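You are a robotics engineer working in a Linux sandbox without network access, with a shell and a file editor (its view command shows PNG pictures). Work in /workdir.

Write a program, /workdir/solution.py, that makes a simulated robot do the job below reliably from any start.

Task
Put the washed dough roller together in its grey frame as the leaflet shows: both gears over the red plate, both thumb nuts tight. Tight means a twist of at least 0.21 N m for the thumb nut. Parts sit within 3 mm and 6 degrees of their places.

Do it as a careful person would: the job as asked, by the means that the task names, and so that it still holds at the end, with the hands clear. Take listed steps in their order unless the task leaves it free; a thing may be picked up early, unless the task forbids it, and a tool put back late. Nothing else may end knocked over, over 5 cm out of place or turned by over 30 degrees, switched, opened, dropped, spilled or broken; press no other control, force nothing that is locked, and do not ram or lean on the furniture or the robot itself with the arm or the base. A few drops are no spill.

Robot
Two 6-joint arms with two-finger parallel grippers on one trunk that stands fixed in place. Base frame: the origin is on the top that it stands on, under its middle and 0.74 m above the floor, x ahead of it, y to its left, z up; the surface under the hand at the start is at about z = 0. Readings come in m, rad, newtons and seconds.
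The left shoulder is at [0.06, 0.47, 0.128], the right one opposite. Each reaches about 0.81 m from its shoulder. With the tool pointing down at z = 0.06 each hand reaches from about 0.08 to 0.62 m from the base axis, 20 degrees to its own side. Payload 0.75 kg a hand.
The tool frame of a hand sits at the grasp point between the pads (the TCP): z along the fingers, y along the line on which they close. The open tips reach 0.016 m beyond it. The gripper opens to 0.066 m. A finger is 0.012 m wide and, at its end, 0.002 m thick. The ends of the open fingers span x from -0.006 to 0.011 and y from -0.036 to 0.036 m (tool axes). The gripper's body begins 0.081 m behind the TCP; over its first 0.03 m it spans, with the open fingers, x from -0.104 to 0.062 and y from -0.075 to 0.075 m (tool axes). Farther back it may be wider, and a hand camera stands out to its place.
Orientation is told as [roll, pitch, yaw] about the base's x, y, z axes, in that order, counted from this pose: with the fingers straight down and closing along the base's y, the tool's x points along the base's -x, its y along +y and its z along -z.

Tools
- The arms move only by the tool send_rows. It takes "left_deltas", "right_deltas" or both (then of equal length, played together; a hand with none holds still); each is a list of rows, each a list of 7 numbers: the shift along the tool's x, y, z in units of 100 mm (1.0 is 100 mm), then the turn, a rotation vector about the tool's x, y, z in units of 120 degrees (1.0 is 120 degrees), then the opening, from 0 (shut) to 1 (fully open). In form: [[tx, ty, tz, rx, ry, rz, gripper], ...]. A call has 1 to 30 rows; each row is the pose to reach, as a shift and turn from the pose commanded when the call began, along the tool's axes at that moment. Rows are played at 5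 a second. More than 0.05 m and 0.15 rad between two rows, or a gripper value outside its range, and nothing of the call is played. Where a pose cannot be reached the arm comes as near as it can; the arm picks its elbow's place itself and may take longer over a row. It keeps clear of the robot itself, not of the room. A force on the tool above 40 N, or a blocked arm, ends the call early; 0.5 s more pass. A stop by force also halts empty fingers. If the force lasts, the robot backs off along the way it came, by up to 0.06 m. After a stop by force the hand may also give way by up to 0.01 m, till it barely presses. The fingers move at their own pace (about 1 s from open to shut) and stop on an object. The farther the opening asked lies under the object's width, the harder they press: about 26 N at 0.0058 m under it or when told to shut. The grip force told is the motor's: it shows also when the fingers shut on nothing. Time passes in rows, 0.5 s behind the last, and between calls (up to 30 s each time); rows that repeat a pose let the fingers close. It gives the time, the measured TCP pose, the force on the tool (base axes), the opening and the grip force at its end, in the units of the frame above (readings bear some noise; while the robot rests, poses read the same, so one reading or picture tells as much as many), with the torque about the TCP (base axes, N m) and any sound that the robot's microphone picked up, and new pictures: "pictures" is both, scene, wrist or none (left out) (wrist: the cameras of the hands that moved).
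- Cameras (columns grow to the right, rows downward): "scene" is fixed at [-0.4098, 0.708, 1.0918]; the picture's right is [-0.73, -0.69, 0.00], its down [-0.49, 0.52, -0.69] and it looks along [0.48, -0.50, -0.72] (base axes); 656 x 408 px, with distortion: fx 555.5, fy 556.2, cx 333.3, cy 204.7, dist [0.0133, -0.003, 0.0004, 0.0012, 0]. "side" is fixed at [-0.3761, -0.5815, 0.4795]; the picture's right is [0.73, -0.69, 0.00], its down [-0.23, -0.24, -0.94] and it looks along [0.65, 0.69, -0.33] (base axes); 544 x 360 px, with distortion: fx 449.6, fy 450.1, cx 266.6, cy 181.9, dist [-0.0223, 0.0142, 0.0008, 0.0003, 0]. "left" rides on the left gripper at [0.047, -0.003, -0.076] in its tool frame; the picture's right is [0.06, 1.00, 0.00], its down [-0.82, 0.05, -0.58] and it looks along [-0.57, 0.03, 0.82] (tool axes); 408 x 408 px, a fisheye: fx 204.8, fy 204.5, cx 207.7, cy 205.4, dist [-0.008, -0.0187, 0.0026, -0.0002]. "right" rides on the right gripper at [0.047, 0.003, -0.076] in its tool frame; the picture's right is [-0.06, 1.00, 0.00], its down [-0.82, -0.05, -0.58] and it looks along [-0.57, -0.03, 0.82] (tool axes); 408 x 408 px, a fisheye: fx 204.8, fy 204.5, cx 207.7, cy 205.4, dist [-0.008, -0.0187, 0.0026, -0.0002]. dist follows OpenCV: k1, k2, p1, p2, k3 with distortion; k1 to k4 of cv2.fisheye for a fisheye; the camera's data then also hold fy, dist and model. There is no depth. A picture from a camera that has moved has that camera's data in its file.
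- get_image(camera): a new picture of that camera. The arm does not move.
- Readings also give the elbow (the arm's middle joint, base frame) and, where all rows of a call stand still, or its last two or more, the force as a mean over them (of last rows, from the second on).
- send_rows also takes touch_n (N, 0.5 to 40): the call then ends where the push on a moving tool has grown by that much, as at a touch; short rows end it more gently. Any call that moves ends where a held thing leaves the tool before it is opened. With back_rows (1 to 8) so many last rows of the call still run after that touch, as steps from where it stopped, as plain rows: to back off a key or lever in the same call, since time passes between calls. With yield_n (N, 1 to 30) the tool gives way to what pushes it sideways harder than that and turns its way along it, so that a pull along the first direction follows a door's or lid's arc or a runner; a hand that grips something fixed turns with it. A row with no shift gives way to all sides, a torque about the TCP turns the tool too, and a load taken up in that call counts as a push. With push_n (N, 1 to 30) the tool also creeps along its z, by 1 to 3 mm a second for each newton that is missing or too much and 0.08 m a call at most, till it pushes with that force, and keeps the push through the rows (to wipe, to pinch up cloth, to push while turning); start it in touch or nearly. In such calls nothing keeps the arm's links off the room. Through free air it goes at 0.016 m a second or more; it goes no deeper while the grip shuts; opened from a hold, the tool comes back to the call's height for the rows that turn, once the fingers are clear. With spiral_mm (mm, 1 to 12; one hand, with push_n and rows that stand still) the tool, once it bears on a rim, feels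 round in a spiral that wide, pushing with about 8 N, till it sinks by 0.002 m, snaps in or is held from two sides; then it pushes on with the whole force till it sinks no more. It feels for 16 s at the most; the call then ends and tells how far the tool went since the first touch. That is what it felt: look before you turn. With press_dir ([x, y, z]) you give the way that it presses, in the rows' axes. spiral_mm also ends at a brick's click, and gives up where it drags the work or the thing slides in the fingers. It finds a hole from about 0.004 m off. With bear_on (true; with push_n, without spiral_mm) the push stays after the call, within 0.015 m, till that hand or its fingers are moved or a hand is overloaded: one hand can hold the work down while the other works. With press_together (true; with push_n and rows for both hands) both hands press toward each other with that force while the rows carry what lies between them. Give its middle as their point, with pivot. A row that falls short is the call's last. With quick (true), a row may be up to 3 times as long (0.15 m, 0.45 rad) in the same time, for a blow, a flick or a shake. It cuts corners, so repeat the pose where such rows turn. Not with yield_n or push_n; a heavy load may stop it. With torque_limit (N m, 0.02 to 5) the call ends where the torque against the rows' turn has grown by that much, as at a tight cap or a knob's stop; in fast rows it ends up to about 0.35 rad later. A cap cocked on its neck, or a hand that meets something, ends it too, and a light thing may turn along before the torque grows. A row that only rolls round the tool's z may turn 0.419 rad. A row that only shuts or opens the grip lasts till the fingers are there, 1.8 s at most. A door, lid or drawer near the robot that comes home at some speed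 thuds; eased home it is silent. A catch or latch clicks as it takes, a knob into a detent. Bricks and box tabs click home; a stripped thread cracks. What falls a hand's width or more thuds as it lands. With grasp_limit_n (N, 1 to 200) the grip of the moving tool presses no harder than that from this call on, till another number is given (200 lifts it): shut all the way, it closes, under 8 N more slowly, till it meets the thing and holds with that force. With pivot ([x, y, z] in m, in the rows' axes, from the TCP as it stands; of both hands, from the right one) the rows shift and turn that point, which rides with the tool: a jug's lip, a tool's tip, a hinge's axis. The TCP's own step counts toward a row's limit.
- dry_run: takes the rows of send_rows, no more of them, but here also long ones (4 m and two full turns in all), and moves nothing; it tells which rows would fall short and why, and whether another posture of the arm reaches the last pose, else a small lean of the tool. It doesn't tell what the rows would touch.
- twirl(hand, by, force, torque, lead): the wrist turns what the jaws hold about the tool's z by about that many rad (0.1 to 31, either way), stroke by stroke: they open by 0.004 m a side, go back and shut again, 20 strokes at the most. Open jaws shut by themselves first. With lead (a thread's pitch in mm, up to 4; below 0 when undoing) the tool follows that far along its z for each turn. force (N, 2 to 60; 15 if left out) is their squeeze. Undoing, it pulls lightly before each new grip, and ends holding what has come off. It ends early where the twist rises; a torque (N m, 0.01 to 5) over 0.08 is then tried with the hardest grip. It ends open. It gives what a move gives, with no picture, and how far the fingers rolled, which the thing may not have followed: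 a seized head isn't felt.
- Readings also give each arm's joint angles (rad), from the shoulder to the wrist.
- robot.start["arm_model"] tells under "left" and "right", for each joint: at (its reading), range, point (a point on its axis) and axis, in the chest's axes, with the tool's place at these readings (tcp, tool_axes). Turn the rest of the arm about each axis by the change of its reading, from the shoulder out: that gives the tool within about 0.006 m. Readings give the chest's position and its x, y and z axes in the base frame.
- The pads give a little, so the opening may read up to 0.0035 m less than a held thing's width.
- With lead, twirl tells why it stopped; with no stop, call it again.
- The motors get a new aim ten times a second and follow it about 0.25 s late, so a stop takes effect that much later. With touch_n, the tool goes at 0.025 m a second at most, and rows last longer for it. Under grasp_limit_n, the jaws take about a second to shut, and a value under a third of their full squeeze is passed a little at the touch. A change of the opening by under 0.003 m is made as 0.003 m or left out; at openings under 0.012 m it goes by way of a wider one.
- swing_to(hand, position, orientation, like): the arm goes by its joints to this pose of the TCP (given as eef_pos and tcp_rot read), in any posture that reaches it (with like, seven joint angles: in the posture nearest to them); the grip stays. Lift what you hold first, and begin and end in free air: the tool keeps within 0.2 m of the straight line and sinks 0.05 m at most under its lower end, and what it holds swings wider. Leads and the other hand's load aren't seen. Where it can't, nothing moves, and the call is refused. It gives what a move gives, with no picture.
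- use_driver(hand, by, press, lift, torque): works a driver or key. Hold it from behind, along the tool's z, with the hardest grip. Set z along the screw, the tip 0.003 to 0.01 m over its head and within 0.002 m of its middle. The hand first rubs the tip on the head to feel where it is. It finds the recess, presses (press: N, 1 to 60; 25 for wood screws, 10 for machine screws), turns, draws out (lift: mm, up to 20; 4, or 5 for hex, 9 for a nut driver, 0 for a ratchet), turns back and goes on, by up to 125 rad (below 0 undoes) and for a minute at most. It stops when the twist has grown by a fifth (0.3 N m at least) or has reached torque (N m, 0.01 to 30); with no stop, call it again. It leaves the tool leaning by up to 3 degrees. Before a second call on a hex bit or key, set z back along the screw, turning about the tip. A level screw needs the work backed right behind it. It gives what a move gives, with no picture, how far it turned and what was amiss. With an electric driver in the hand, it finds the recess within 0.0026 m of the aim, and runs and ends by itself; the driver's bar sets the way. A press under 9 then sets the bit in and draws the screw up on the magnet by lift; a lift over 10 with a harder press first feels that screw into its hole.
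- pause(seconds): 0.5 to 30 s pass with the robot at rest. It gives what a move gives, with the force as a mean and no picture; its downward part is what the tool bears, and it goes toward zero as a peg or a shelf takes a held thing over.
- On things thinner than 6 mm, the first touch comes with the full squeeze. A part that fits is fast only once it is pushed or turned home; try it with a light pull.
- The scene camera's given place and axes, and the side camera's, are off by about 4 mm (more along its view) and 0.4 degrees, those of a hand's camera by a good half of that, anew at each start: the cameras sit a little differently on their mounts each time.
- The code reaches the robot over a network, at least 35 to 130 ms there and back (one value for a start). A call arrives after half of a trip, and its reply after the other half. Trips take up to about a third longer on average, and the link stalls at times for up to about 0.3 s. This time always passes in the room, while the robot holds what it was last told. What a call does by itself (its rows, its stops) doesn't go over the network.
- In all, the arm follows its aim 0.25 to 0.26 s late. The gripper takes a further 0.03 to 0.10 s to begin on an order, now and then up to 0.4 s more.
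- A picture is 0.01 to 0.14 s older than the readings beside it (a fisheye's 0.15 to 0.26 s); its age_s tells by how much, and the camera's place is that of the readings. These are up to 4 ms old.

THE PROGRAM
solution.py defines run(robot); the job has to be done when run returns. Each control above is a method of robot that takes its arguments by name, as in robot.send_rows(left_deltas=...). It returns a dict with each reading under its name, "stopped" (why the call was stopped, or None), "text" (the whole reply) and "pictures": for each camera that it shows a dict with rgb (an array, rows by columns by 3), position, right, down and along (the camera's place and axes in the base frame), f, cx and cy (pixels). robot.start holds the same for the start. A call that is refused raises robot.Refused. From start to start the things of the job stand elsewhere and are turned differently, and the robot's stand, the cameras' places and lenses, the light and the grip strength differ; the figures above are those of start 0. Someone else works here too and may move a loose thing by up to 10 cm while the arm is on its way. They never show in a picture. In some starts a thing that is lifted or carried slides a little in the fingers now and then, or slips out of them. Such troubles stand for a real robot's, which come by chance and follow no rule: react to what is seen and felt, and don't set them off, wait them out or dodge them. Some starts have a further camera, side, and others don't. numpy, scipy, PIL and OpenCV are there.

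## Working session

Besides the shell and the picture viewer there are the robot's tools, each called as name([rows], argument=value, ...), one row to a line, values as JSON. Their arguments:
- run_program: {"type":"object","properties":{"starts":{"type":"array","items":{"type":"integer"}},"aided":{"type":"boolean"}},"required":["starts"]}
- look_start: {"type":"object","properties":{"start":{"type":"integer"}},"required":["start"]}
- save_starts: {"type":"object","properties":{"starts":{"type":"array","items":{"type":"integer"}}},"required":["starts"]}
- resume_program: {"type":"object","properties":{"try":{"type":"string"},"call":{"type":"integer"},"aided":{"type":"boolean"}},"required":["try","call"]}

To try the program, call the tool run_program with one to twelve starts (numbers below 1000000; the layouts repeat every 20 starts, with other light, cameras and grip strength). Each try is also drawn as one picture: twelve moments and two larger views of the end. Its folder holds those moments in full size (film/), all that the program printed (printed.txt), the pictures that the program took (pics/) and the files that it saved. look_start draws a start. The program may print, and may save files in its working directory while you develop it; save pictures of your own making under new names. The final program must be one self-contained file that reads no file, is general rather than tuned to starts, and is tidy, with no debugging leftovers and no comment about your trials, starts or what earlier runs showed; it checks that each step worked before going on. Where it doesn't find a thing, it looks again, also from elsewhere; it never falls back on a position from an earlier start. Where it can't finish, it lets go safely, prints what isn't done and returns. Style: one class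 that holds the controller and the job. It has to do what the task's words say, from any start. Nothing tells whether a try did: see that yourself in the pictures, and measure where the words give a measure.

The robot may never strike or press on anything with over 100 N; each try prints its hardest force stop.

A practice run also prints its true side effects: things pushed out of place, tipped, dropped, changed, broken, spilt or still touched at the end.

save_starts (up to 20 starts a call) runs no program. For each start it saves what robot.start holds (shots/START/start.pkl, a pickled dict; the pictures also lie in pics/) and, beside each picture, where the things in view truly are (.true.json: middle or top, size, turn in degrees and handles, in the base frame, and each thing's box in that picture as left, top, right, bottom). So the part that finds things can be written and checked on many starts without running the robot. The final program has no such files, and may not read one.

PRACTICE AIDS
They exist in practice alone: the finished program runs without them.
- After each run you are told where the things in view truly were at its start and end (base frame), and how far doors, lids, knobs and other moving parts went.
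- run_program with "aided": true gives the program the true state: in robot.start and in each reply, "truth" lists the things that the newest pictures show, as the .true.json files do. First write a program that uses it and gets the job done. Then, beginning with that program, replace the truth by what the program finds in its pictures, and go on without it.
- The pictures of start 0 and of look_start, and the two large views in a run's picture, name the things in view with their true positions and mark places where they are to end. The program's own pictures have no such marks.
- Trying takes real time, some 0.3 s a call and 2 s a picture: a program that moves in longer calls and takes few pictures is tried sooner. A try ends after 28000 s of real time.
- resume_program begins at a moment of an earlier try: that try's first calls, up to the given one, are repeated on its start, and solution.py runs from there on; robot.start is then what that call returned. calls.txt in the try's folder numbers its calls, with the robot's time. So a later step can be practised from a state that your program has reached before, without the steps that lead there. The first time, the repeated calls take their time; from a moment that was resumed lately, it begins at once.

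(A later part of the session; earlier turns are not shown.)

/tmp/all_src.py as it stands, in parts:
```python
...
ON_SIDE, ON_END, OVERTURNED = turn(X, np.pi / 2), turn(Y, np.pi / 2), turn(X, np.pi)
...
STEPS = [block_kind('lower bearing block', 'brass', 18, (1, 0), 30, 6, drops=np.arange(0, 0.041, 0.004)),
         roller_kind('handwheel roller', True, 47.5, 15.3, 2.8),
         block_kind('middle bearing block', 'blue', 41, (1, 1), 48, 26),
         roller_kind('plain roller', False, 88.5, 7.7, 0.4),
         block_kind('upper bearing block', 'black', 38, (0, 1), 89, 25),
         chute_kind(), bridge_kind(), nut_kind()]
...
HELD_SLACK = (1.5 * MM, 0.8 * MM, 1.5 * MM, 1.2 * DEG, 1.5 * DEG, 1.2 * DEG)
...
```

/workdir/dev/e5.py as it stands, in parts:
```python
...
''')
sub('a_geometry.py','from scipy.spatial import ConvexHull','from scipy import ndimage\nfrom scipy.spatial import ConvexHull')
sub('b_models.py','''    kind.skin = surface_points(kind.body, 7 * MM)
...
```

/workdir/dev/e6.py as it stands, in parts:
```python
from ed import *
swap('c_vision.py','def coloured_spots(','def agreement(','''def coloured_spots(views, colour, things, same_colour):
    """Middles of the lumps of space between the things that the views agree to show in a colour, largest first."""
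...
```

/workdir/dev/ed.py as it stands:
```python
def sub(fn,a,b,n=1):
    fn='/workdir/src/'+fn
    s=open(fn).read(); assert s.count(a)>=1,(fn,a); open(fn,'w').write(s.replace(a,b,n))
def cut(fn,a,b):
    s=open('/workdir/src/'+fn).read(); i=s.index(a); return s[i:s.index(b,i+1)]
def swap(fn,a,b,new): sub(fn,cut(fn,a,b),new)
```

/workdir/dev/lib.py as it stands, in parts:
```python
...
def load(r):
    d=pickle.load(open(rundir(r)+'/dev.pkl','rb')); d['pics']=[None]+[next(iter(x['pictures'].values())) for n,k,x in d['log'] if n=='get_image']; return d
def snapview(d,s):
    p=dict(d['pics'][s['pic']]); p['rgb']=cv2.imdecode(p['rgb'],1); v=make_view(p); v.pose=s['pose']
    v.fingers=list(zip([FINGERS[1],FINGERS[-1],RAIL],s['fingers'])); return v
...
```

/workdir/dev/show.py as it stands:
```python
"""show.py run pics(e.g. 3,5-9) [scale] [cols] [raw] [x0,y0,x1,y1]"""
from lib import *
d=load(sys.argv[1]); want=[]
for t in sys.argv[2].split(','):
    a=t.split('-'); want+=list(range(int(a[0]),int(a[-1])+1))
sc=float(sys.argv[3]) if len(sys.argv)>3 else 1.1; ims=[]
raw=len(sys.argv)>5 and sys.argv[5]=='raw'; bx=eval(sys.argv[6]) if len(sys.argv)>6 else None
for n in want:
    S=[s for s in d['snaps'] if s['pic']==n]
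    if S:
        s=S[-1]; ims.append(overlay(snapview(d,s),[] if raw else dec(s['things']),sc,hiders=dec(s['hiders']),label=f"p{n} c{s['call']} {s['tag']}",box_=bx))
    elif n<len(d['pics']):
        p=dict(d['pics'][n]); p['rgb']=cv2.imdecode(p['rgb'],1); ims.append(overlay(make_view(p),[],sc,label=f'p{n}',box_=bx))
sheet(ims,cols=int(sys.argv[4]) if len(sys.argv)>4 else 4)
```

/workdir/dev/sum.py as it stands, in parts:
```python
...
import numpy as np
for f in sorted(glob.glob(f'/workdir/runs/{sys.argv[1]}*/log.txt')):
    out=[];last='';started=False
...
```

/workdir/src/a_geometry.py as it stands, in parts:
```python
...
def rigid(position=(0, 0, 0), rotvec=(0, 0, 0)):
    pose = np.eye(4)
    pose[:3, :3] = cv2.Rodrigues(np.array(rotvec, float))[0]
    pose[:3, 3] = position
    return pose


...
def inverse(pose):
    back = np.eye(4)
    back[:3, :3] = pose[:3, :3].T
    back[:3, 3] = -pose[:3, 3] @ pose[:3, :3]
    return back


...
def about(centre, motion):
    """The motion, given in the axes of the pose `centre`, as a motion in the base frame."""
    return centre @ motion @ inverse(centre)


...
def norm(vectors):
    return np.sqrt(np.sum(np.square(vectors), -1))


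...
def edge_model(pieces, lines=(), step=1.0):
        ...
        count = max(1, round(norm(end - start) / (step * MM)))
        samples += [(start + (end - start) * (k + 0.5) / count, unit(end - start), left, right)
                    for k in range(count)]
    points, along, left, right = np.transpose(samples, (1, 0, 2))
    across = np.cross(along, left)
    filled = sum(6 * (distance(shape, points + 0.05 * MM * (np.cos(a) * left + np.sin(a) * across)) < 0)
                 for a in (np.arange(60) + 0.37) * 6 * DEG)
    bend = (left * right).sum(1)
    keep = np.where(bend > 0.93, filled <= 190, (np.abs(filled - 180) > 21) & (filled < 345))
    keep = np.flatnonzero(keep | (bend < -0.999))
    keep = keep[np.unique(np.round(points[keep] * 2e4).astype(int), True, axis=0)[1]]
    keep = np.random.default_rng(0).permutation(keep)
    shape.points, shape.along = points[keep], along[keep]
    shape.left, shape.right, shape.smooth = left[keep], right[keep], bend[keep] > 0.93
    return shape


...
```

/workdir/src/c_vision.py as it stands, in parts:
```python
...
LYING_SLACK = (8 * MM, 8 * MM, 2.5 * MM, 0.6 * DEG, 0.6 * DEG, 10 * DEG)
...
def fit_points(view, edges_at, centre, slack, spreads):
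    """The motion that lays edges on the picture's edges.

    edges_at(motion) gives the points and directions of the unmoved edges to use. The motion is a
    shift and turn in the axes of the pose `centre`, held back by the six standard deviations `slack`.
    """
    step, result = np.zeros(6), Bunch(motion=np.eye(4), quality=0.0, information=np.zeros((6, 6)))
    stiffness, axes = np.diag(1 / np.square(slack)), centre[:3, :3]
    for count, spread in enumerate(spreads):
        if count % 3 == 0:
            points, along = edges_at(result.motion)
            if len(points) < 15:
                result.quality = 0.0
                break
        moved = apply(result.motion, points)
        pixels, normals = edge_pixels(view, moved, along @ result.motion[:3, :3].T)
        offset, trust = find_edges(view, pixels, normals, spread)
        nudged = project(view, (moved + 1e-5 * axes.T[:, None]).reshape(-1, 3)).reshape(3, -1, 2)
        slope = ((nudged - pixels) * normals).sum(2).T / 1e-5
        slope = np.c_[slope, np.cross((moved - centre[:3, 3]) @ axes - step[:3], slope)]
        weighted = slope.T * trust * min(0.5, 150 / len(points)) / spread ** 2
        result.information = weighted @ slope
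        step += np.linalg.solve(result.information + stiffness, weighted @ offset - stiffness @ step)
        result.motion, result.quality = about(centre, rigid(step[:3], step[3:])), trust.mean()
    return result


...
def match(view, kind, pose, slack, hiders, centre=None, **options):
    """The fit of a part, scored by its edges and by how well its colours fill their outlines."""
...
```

View /workdir/v/a.png

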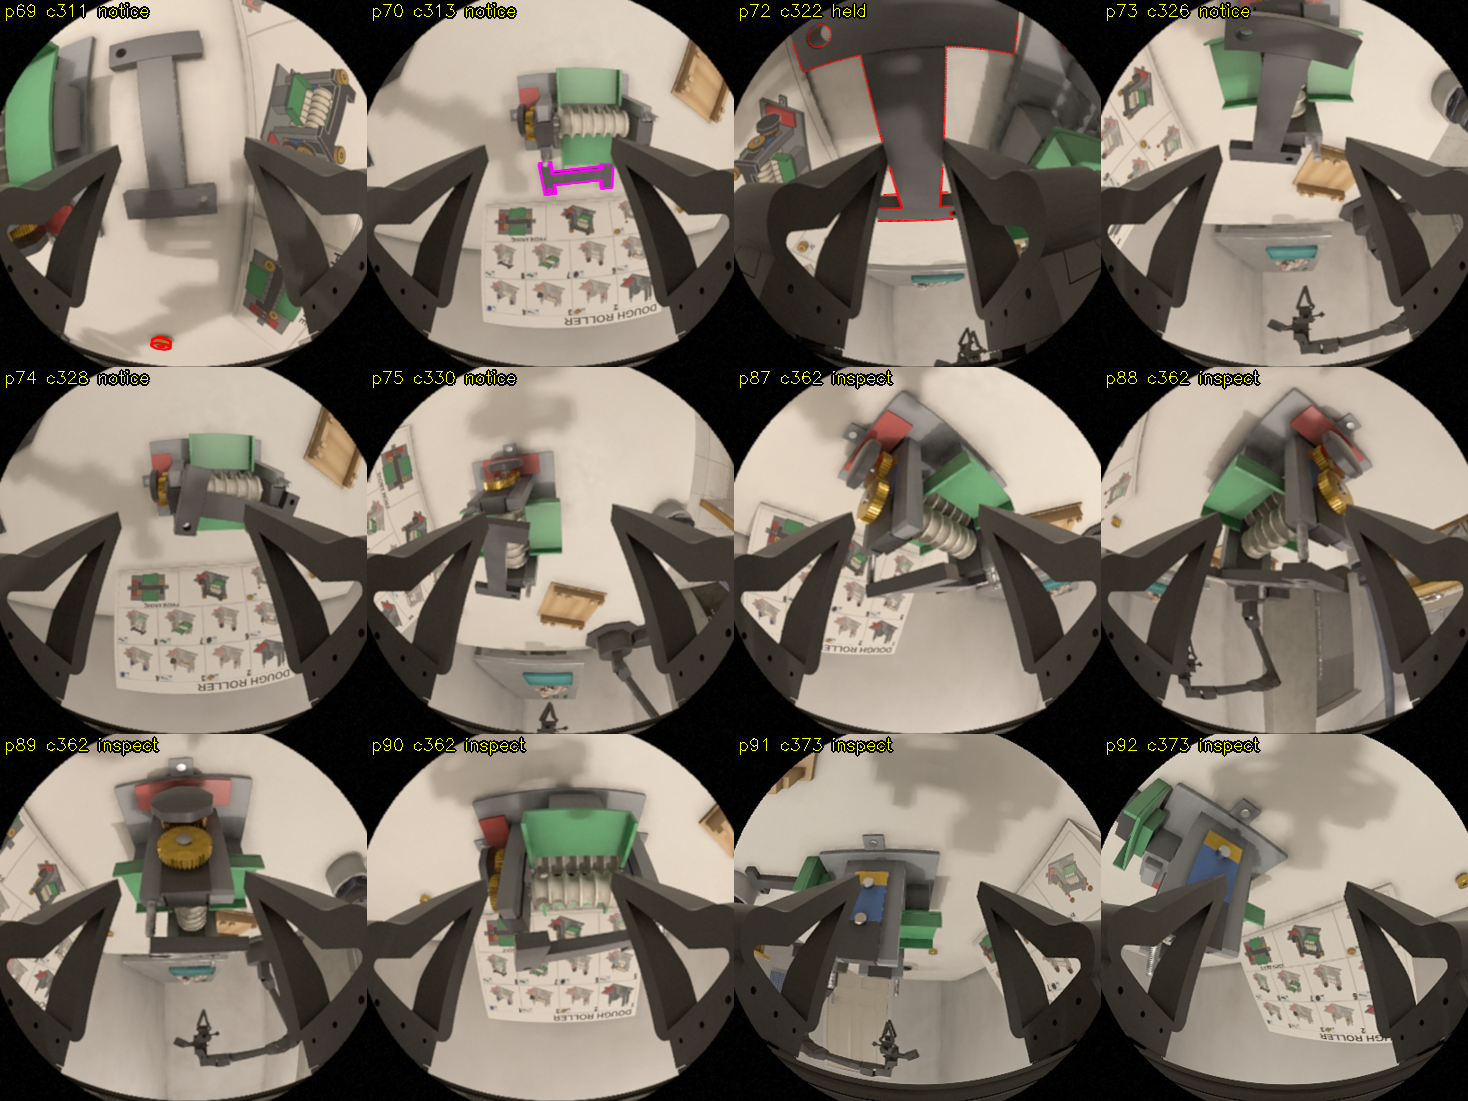

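```bash
cd /workdir && grep -H "SLIP" runs/*/log.txt | sed 's/runs\///; s/\/log.txt//' | cut -c1-110; echo; sed -n '/^5[0-9][0-9] p8[2-9]/,$p' runs/018_start114/log.txt | grep -v "settle\|CHECKP\|  frame" | cut -c1-230 | head -70
```

```text
013_start2:574 p80 SLIP the part has slipped out of the fingers thumb nut [ 325.8 13.1 142.5]
014_start34:184 p41 SLIP middle bearing block [ 229.2 58.2 129.2]
015_start76:288 p59 SLIP dough chute [ 470.1 -273.3 49. ]
017_start101: 75 p25 SLIP lower bearing block [ 434.2 -242.9 93.7]
017_start102:145 p37 SLIP middle bearing block [340.5 -30.3 168.1]
017_start110:162 p41 SLIP middle bearing block [ 171.8 -156.4 133.1]
018_start101: 53 p21 SLIP lower bearing block [ 355.4 -454.1 44.6]
018_start101:193 p56 SLIP lower bearing block [ 94.8 128.7 61.9]
018_start114: 77 p26 SLIP lower bearing block [339.6 -50.1 153.2]
018_start115:323 p72 SLIP bridge bar [322.2 -33.7 177.9]
018_start118:184 p44 SLIP plain roller [ 296.7 145.5 216.1]
018_start119:134 p36 SLIP middle bearing block [214. -71.8 133.5]

559 p82   held 0.79 0.89 0.82 [ 0.3 0. -0.5 0.5 0.2 -0.1] w 28.7
561 p82   set down [ 1.2 0.4 0.8 -0.2 -0.2 0. ]
564 p82 PLAN thumb nut left from [ 140. 0. 0.] to [ 65. 27.] via None cost 16.9=0.0+10.9+6.0 tilt 6 drop 0.0
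569 p83   close look 0.82 [-1.8 -1.2 0. -0. -0. -1.1] z -0.4
578 p83   gripped 27.7 [ 2.4 1.5 -0.2 -0.2 0.5 0. ]
580 p84   held 0.79 0.85 0.81 [ 0.3 0. -0.8 -0.9 0.9 -0.1] w 27.7
583 p85   held 0.76 0.86 0.81 [-0. 0.3 0.2 -0.5 1.7 -0.1] w 27.7
583 p85 ! put aside True False
586 p86   held 0.77 0.85 0.81 [ 0.2 -0.2 -0.5 -0.2 -1.2 -0.1] w 27.7
588 p86   set down [ 2.3 1.3 -0.6 0.1 -0.1 0.4]
591 p86 PLAN thumb nut left from [ 140. 0. 0.] to [ 65. 27.] via None cost 16.9=0.0+10.9+6.0 tilt 6 drop 0.0
593 p87   close look 0.82 [-2. -1.3 0. 0. 0. -0.9] z 0.0
599 p87   gripped 27.1 [ 0.7 0.9 -0.3 0.2 0.2 0.5]
601 p88   held 0.8 0.85 0.77 [-1. -0.1 -0.4 0.2 0.8 -0. ] w 27.1
604 p89   held 0.74 0.85 0.79 [ 0.4 -0. -1. -0.3 1.9 -0.2] w 27.1
604 p89 ! put aside True False
607 p90   held 0.78 0.87 0.76 [ 0.2 0.3 1.3 0.4 2. -0. ] w 27.1
609 p90   set down [ 1.6 1. -0.5 0.2 -0.2 0.5]
612 p90 PLAN thumb nut left from [ 140. 0. 0.] to [ 65. 27.] via None cost 16.9=0.0+10.9+6.0 tilt 6 drop 0.0
614 p91   close look 0.8 [-1.3 -0.9 0. 0. 0. -4.7] z -0.7
619 p91   gripped 27.1 [ 1.1 -0.6 0.5 -0.3 -0. 0.1]
621 p92   held 0.81 0.86 0.77 [ 0.4 0.2 -1. -0.3 0.7 -0.2] w 27.1
624 p93   held 0.8 0.89 0.77 [ 0.6 0.3 0.9 -0.8 4.7 -0.1] w 27.1
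624 p93 ! put aside True False
627 p94   held 0.78 0.86 0.76 [-0. -0.2 -0.3 1.1 -1.2 -0.1] w 27.1
629 p94   set down [ 1.4 0.1 -0.3 -0. -0.1 0.3]
632 p94 PLAN thumb nut left from [ 140. 0. 0.] to [ 65. 27.] via None cost 16.9=0.0+10.9+6.0 tilt 6 drop 0.0
634 p95   close look 0.82 [-1.1 -0. 0. -0. 0. 5.9] z -0.5
639 p95   gripped 27.4 [ 2. -0.5 -0.1 0.2 -0.2 0.2]
641 p96   held 0.79 0.85 0.8 [ 0.2 -0.1 -0.6 0.3 -0.3 0.2] w 27.4
644 p97   held 0.77 0.84 0.76 [ 0.2 0.4 -0.2 -0.1 2.1 0.2] w 27.1
654 p97   entered [ 0.3 0.1 -10.2 0.5 0.5 -0. ] entry 16.0
720 p97   rise 0.052 h 4.3 w 27.1 q 2.9
745 p97 STOP send_rows stopped in row 2 (left hand): the force on the tool passed its limit at 61 N (the readings are from after the stop); the commanded pose is now the measured one at [ 357.5 31.1 155.3] w 42.2
753 p97 STOP send_rows stopped in row 2 (left hand): the held thing left the tool; the commanded pose is now the measured one at [ 352.7 3.5 173.4] w 0.0
767 p97   rise 0.051 h 3.1 w 26.7 q -2.7
770 p97   rise 0.063 h 3.0 w 27.1 q -2.0
771 p97   rise 0.06 h 3.0 w 27.1 q -2.0
772 p97   rise 0.067 h 3.0 w 27.1 q -1.9
773 p97   rise 0.104 h 2.9 w 27.1 q -1.8
774 p97   rise 0.067 h 2.9 w 27.1 q -1.8
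776 p97   rise 0.07 h 2.9 w 27.1 q -1.4
777 p97   rise 0.133 h 2.9 w 27.1 q -1.4
778 p97   rise 0.148 h 2.8 w 27.1 q -1.3
779 p97   rise 0.114 h 2.8 w 27.1 q -1.2
780 p97   rise 0.115 h 2.8 w 27.1 q -1.2
781 p97   rise 0.119 h 2.8 w 27.1 q -1.1
782 p97 STOP send_rows stopped in row 2 (left hand): the force on the tool passed its limit at 40 N (the readings are from after the stop); the commanded pose is now the measured one at [ 341.8 4.9 168.7] w 27.1
795 p97   rise 0.056 h 2.8 w 28.7 q -2.9
801 p97   rise 0.068 h 2.5 w 27.4 q -1.4
802 p97   rise 0.119 h 2.5 w 27.4 q -1.3
803 p97   rise 0.107 h 2.5 w 27.1 q -1.2
804 p97   rise 0.157 h 2.4 w 27.1 q -1.2
805 p97   rise 0.234 h 2.4 w 27.1 q -1.1
806 p97   rise 0.288 h 2.4 w 27.1 q -1.1
807 p97   rise 0.333 h 2.4 w 27.1 q -1.0
807 p97   screwed 0.333 base 0.068 h 2.4 strained 2.4
813 p98   check thumb nut 0.78 0.76 0.78 0.85 [-0.4 -0.2 -0.6 -0.1 2.5 0.1]
```

```bash
cd /workdir/dev && cat t21.py; python t21.py 018_start114 736 760 left | cut -c1-200; sed -n '/^73[0-9] p97/,/^76[0-9] p97/p' ../runs/018_start114/log.txt | cut -c1-140 | head -12;  grep "PLAN thumb" ../runs/018_start114/log.txt | cut -c1-200 | head -4
```

```text
from lib import *
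d=load(sys.argv[1]); a,b=int(sys.argv[2]),int(sys.argv[3]); n=sys.argv[4]
for i in range(a,b+1):
    name,k,r=d['log'][i]
    if n+'_eef_pos' in r:
        print(i,name,len(k.get(n+'_deltas',[])),np.array(r[n+'_eef_pos'])*1e3,np.round(r[n+'_joint angles'],3).tolist(),'F',np.array(r[n+'_ft_force']),'T',np.array(r[n+'_torque']),round(r[n+'_gripper_width']*1e3,1),notes(r['text'])[:150])
736 send_rows 3 [ 348.2    4.5  157.2] [1.04, 0.672, 0.0, 0.798, -0.065, 1.593, -1.906] F [-2.4  4.7  0.1] T [ 0.21  0.07  0.11] 29.0 
737 send_rows 3 [ 348.3    4.3  157.4] [1.038, 0.672, 0.0, 0.796, -0.063, 1.593, -2.206] F [-8.  12.1 -2.4] T [ 0.14  0.08  0.09] 29.0 
738 send_rows 2 [ 348.2    4.2  157.7] [1.04, 0.672, 0.0, 0.796, -0.063, 1.592, -2.506] F [-7.7 12.2 -0.6] T [-0.29  0.    0.08] 29.0 
739 send_rows 2 [ 348.1    3.9  157.8] [1.04, 0.672, 0.0, 0.796, -0.061, 1.592, -2.81] F [-2.6  5.2 -0.3] T [ 0.03  0.19  0.1 ] 29.0 
740 send_rows 2 [ 348.     3.8  157.8] [1.038, 0.672, 0.0, 0.796, -0.059, 1.592, -2.95] F [ 3.3 -5.  -0.3] T [ 0.    0.34  0.06] 29.0 
741 send_rows 2 [ 348.     3.8  157.8] [1.038, 0.672, 0.0, 0.796, -0.059, 1.592, -2.95] F [-1.2  1.4 -1.3] T [-0.19  0.11  0.01] 29.0 
742 send_rows 3 [ 348.1    3.9  157.9] [1.038, 0.672, 0.0, 0.796, -0.061, 1.592, -2.95] F [-0.2  1.  -0.2] T [ 0.17  0.17  0.01] 41.9 
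743 send_rows 7 [ 349.2    4.   157.9] [1.038, 0.672, 0.0, 0.796, -0.061, 1.59, -0.211] F [  8.4 -13.3   5.3] T [ 0.24  0.08  0.04] 41.9 
744 send_rows 7 [ 359.8   23.4  155.6] [1.012, 0.668, 0.0, 0.81, -0.089, 1.632, 2.494] F [-5.2 26.8  0.5] T [ 0.11  0.   -0.91] 43.6 
745 send_rows 2 [ 356.7   30.2  155.3] [1.011, 0.667, 0.0, 0.815, -0.091, 1.663, 2.796] F [ 0.4 -0.8 -0.6] T [-0.23 -0.19 -0.18] 42.2 stopped in row 2 (left hand): the force on the tool passed its lim
746 swing_to 0 [ 357.    30.6  163.9] [1.016, 0.667, 0.0, 0.787, -0.106, 1.689, 2.798] F [-16.2  23.8 -10.7] T [-0.2  -0.11 -0.18] 42.6 
747 send_rows 2 [ 347.6    3.5  168.9] [1.047, 0.654, 0.0, 0.791, -0.079, 1.593, 2.848] F [ 11.7 -19.3   3.6] T [ 0.29  0.08 -0.01] 41.9 
748 send_rows 2 [ 350.2    4.5  167.7] [1.049, 0.654, 0.0, 0.796, -0.098, 1.587, 2.896] F [ 2.8 -6.4  3. ] T [ 0.09  0.19  0.  ] 41.9 
749 send_rows 2 [ 350.2    4.5  167.7] [1.049, 0.654, 0.0, 0.796, -0.098, 1.587, 2.922] F [ 5.5 -8.8  3.2] T [ 0.13  0.03 -0.03] 41.9 
750 send_rows 2 [ 350.1    4.3  166.8] [1.049, 0.654, 0.0, 0.799, -0.096, 1.583, 2.941] F [ 5.4 -7.9  3.8] T [ 0.14  0.01 -0.01] 41.9 
751 send_rows 2 [ 352.9    3.9  170.6] [1.051, 0.654, 0.0, 0.789, -0.11, 1.585, 2.946] F [-5.9 11.1 -7.2] T [-0.26  0.01 -0.02] 41.9 
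752 send_rows 3 [ 346.9    2.6  170.1] [1.059, 0.654, 0.0, 0.789, -0.106, 1.595, 2.948] F [-8.2 11.3 -0.1] T [-0.21 -0.02  0.01] 27.1 
753 send_rows 2 [ 351.7    2.5  173.5] [1.052, 0.651, 0.0, 0.787, -0.11, 1.581, 2.646] F [ 1.5 -2.3 -0.2] T [-0.07 -0.01 -0.04] 0.0 stopped in row 2 (left hand): the held thing left the tool; the comm
754 swing_to 0 [ 354.6    2.6  178.1] [1.052, 0.651, 0.0, 0.773, -0.124, 1.585, 2.649] F [-7.6 12.7 -8.2] T [-0.3  -0.07 -0.11] 0.0 
755 send_rows 2 [ 354.3    2.8  175.1] [1.052, 0.656, 0.0, 0.771, -0.122, 1.59, 2.646] F [-6.7 14.3 -4.2] T [-0.27 -0.13  0.  ] 0.0 
756 send_rows 3 [ 357.9    4.3  176.2] [1.049, 0.656, 0.0, 0.77, -0.129, 1.588, 2.648] F [ 1.7  0.8  0.9] T [-0.21 -0.14 -0.06] 41.6 
757 send_rows 4 [ 359.9    3.8  201.4] [1.049, 0.688, 0.0, 0.63, -0.141, 1.688, 2.635] F [-14.   23.5 -10.3] T [-0.28 -0.07 -0.06] 41.9 
758 send_rows 4 [ 349.3    3.9  185.8] [1.045, 0.674, 0.0, 0.7, -0.086, 1.665, 2.637] F [ 12.3 -20.6   5. ] T [ 0.14  0.03  0.02] 41.9 
759 send_rows 2 [ 349.1    3.6  185.7] [1.045, 0.674, 0.0, 0.7, -0.079, 1.665, 2.943] F [ 3.8 -8.2 -1.6] T [-0.12  0.02 -0.06] 41.9 
760 send_rows 4 [ 349.5    3.5  167.2] [1.045, 0.653, 0.0, 0.803, -0.08, 1.58, 2.957] F [ 14.2 -25.2   5.9] T [ 0.28  0.1   0.  ] 41.9 
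393 p75 PLAN thumb nut left from [500.6 312.2 -0. ] to [-65. -27.] via None cost 1.0=0.0+1.0+0.0 tilt 0 drop 0.0
542 p79 PLAN thumb nut right from [ 540.3 -252.8 -0. ] to [ 65. 27.] via (([ 140., 0.]), ([ 0., 0., 1.])) cost 16.9=0.0+0.0+0.0 tilt 0 drop 0.0
564 p82 PLAN thumb nut left from [ 140. 0. 0.] to [ 65. 27.] via None cost 16.9=0.0+10.9+6.0 tilt 6 drop 0.0
591 p86 PLAN thumb nut left from [ 140. 0. 0.] to [ 65. 27.] via None cost 16.9=0.0+10.9+6.0 tilt 6 drop 0.0
```

```bash
cd /workdir && cp -r src /workdir/dev/src_018 && cat dev/t18.py && ls runs/018_start119/ | tr '\n' ' ' && cd dev && python show.py 018_start101 21-35 0.72 5
```

```text
from lib import *
FR=pickle.load(open('frames.pkl','rb'))
def world(n):
    st=shot(n)
    class R: start=st
    job=Assembler(R()); f=FR[n]
    f=f[:2,3] if np.ndim(f)==2 else f[:2]
    f=[min((.22,.27,.32),key=lambda v:abs(v-f[0])),min((-.08,-.03,.02,.07),key=lambda v:abs(v-f[1]))]
    job.frame=rigid([f[0],f[1],0],[0,0,-np.pi/2]); job.leaflet=rigid([f[0]+.21,f[1]+.01,0],[0,0,-np.pi/2])
    for t in truth(n):
        if 'leaflet' in t['name']: job.leaflet=rigid([*t['centre'][:2],0],Z*t['yaw']*DEG)@rigid(-Y*.0945)
        if 'rest' in t['name']: job.rest=rigid([*t['centre'][:2],0],Z*t['yaw']*DEG)
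        for k in STEPS:
            if k.name==t['name']: job.loose.append(Bunch(kind=k,pose=rigid(t['centre'],Z*t['yaw']*DEG)@rigid(-k.shape.centre),score=1))
    return job
if __name__=='__main__':
  import lib
  lib.log=lambda *a:None
  for n in map(int,sys.argv[1:]):
    job=world(n); out=[]; t=time.time()
    for k in STEPS:
        o=[]
        for i in range(6):
            if not job.wanting(k): break
            p=job.plan(k)
            if not p: o.append('NONE' if any(q.kind is k for q in job.loose) else '?'); break
            o.append('%s%s%d/%d'%('r' if p.spot is not None else '',p.pick.arm.name[0].upper(),p.pick.cost,p.place.cost))
            if p.spot is not None: p.part.pose=p.spot; continue
            job.loose=[q for q in job.loose if q is not p.part]; p.part.pose=job.frame@p.seat; p.part.seat=p.seat; job.seated.append(p.part)
        out.append(' '.join(o))
    print(n,np.round(job.frame[:2,3]*1e3),' | '.join(out),'%.0fs'%(time.time()-t),flush=True)
calls.txt dev.pkl film film.png log.txt pics printed.txt solution.py state_119_plan.pkl state_134_slip.pkl state_137_plan.pkl state_149_set_in.pkl state_162_plan.pkl state_189_search.pkl state_225_search.pkl state_40_plan.pkl state_51_set_in.pkl state_61_plan.pkl state_74_set_in.pkl state_85_plan.pkl state_96_set_in.pkl 
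```

View /workdir/v/a.png

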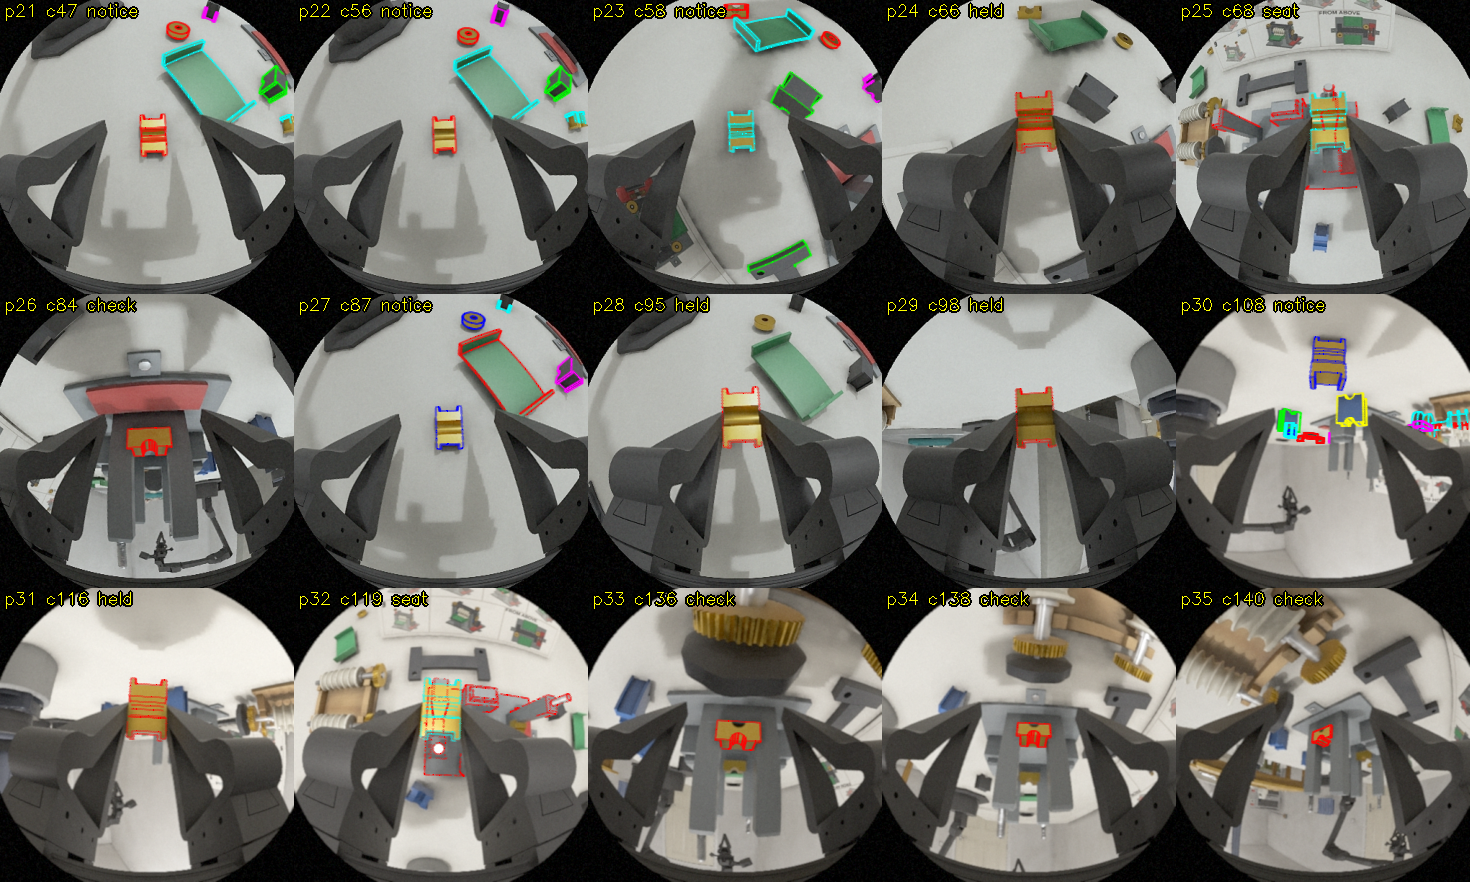

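```bash
cd /workdir/dev && python - <<'E'
from ed import *
sub('a_geometry.py',"(np.abs(filled - 180) > 21) & (filled < 345))","(np.abs(filled - 183) > 23) & (filled < 345))")
sub('c_vision.py',"result.motion, result.quality = about(centre, rigid(step[:3], step[3:])), trust.mean()","result.motion, result.quality = about(centre, rigid(step[:3], step[3:])), trust.mean()\n        result.evidence = (trust - 0.4).sum()")
sub('c_vision.py',"Bunch(motion=np.eye(4), quality=0.0, information","Bunch(motion=np.eye(4), quality=0.0, evidence=0.0, information")
E
cat > t30.py <<'E'
from lib import *
import lib
lib.log=lambda *a:None
print([len(k.shape.points) for k in STEPS])
res={}
for r in sorted(glob.glob('/workdir/runs/01[78]_*')):
    n=os.path.basename(r); d=load(n); S=d['snaps']
    for i,s in enumerate(S):
        if s['tag']!='held': continue
        nm,pose=s['things'][0]; k=STEPS[int(nm[6])]
        if k not in (STEPS[0],STEPS[4],STEPS[6],STEPS[7]): continue
        c=rigid(k.shape.centre); flip=c@OVERTURNED@inverse(c)
        cases=[('held',s,pose,HELD_SLACK)]
        if S[i-1]['tag']=='notice':
            P=[p for m,p in S[i-1]['things'] if m==nm]
            if P: cases.append(('close',S[i-1],min(P,key=lambda p:norm((p-pose)[:3,3])),LYING_SLACK))
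        for tag,s,pose,slack in cases:
            v=snapview(d,s); a,b=(match(v,k,p,slack,[]) for p in (pose,pose@flip))
            res.setdefault((k.name,tag),[]).append((a.evidence-b.evidence,a.quality-b.quality,a.evidence,n[-3:],s['pic']))
for key,L in res.items():
    L.sort(); print(key,len(L),'median',np.median([l[0] for l in L]).round(1),[(round(float(l[0]),1),round(float(l[1]),2),int(l[2]),*l[3:]) for l in L[:7]])
E
python t30.py
```

```text
[554, 7056, 900, 6312, 794, 1328, 1352, 720]
('lower bearing block', 'held') 110 median 19.1 [(-23.5, -0.03, 64, '101', 28), (-21.2, -0.02, 68, '101', 29), (-12.6, -0.13, 41, '101', 32), (-7.9, -0.13, 57, '101', 31), (7.6, 0.1, 77, '101', 56), (8.2, -0.02, 107, '119', 20), (14.5, -0.01, 104, '118', 28)]
('lower bearing block', 'close') 56 median 24.4 [(-29.2, -0.01, 82, '101', 27), (-11.6, -0.09, 91, '101', 30), (7.9, 0.03, 15, '101', 55), (8.5, -0.03, 118, '101', 58), (16.7, 0.0, 124, '106', 23), (17.7, 0.01, 107, '117', 25), (18.0, 0.0, 122, '101', 24)]
('upper bearing block', 'held') 93 median 3.9 [(-7.8, 0.07, 60, '105', 50), (-5.9, 0.05, 64, '101', 88), (-3.6, 0.03, 146, '109', 63), (-2.9, 0.03, 150, '101', 91), (-2.6, 0.04, 149, '109', 62), (-2.5, 0.08, 57, '105', 51), (-2.4, 0.03, 129, '116', 56)]
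('upper bearing block', 'close') 46 median 1.4 [(-10.2, 0.07, 74, '106', 50), (-7.5, 0.08, 77, '104', 50), (-7.1, 0.1, 56, '105', 49), (-6.8, 0.08, 80, '101', 86), (-6.2, 0.03, 151, '116', 54), (-5.7, 0.04, 130, '100', 53), (-4.6, 0.06, 111, '109', 61)]
('bridge bar', 'held') 50 median 15.8 [(-18.0, -0.04, 163, '115', 107), (-16.7, -0.04, 154, '115', 108), (7.1, 0.01, 188, '101', 103), (8.4, 0.01, 191, '101', 107), (8.6, 0.02, 206, '116', 69), (9.2, 0.02, 198, '116', 68), (9.3, 0.02, 203, '103', 73)]
('bridge bar', 'close') 24 median 18.3 [(-20.4, -0.04, 198, '115', 106), (11.5, 0.02, 182, '109', 73), (11.5, 0.02, 156, '100', 69), (13.2, 0.03, 193, '116', 67), (13.5, 0.03, 194, '102', 68), (14.5, 0.03, 187, '105', 65), (15.6, 0.03, 174, '115', 111)]
('thumb nut', 'held') 101 median 38.6 [(6.7, 0.18, 37, '103', 82), (6.9, 0.18, 37, '103', 81), (8.1, 0.18, 50, '112', 80), (10.6, 0.19, 51, '111', 80), (11.0, 0.21, 55, '114', 92), (11.5, 0.17, 57, '108', 77), (14.5, 0.2, 54, '102', 74)]
('thumb nut', 'close') 48 median 15.3 [(-2.8, 0.11, 69, '101', 117), (-0.7, 0.12, 67, '100', 77), (2.8, 0.14, 73, '106', 70), (3.0, 0.13, 71, '109', 77), (3.1, 0.14, 75, '116', 71), (4.4, 0.15, 72, '109', 81), (5.3, 0.14, 67, '101', 109)]
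```

```bash
cd /workdir/dev && python - <<'E'
from ed import *
sub('c_vision.py',"(trust - 0.4).sum()","(trust - 0.53).sum()")
E
python t30.py | cut -c1-260; python show.py 018_start115 102-113 0.8 4
```

```text
[554, 7056, 900, 6312, 794, 1328, 1352, 720]
('lower bearing block', 'held') 110 median 13.7 [(-19.3, -0.13, 13, '101', 32), (-17.8, -0.03, 42, '101', 28), (-15.8, -0.02, 46, '101', 29), (-14.5, -0.13, 29, '101', 31), (3.4, -0.02, 69, '119', 20), (8.8, -0.01, 66, '118', 28), (9.1, -0.01, 51, '117', 26)]
('lower bearing block', 'close') 56 median 17.3 [(-20.9, -0.01, 56, '101', 27), (-18.4, -0.09, 48, '101', 30), (2.5, -0.03, 76, '101', 58), (11.3, 0.0, 82, '106', 23), (12.2, 0.0, 80, '101', 24), (12.5, 0.01, 66, '117', 25), (13.2, -0.0, 95, '118', 26)]
('upper bearing block', 'held') 93 median 9.6 [(-1.4, 0.07, 41, '105', 50), (-0.6, 0.05, 43, '101', 88), (1.7, 0.03, 100, '101', 91), (2.6, 0.03, 96, '109', 63), (3.2, 0.08, 42, '106', 51), (3.6, 0.03, 82, '116', 56), (3.8, 0.04, 100, '109', 62)]
('upper bearing block', 'close') 46 median 9.2 [(-1.6, 0.07, 50, '106', 50), (0.5, 0.08, 54, '104', 50), (0.6, 0.03, 99, '116', 54), (1.2, 0.08, 55, '101', 86), (1.8, 0.04, 85, '100', 53), (2.0, 0.1, 38, '105', 49), (3.4, 0.06, 74, '109', 61)]
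('bridge bar', 'held') 50 median 16.4 [(-17.4, -0.04, 111, '115', 107), (-16.2, -0.04, 103, '115', 108), (6.6, 0.01, 129, '101', 103), (7.5, 0.01, 129, '101', 107), (8.6, 0.02, 141, '116', 69), (9.0, 0.02, 124, '101', 105), (9.2, 0.02, 133, '116', 68)]
('bridge bar', 'close') 24 median 18.3 [(-20.4, -0.04, 133, '115', 106), (11.5, 0.02, 117, '109', 73), (11.5, 0.02, 91, '100', 69), (13.2, 0.03, 128, '116', 67), (13.5, 0.03, 129, '102', 68), (14.5, 0.03, 122, '105', 65), (15.6, 0.03, 109, '115', 111)]
('thumb nut', 'held') 101 median 48.6 [(12.9, 0.18, 25, '103', 82), (13.0, 0.18, 25, '103', 81), (18.1, 0.18, 33, '112', 80), (20.4, 0.19, 34, '111', 80), (21.2, 0.17, 37, '108', 77), (22.2, 0.21, 38, '114', 92), (24.8, 0.2, 36, '102', 74)]
('thumb nut', 'close') 48 median 24.8 [(7.6, 0.11, 45, '101', 117), (10.4, 0.12, 44, '100', 77), (13.4, 0.13, 47, '109', 77), (13.4, 0.14, 50, '106', 70), (13.5, 0.14, 52, '116', 71), (15.3, 0.15, 49, '109', 81), (15.9, 0.14, 45, '101', 109)]
```

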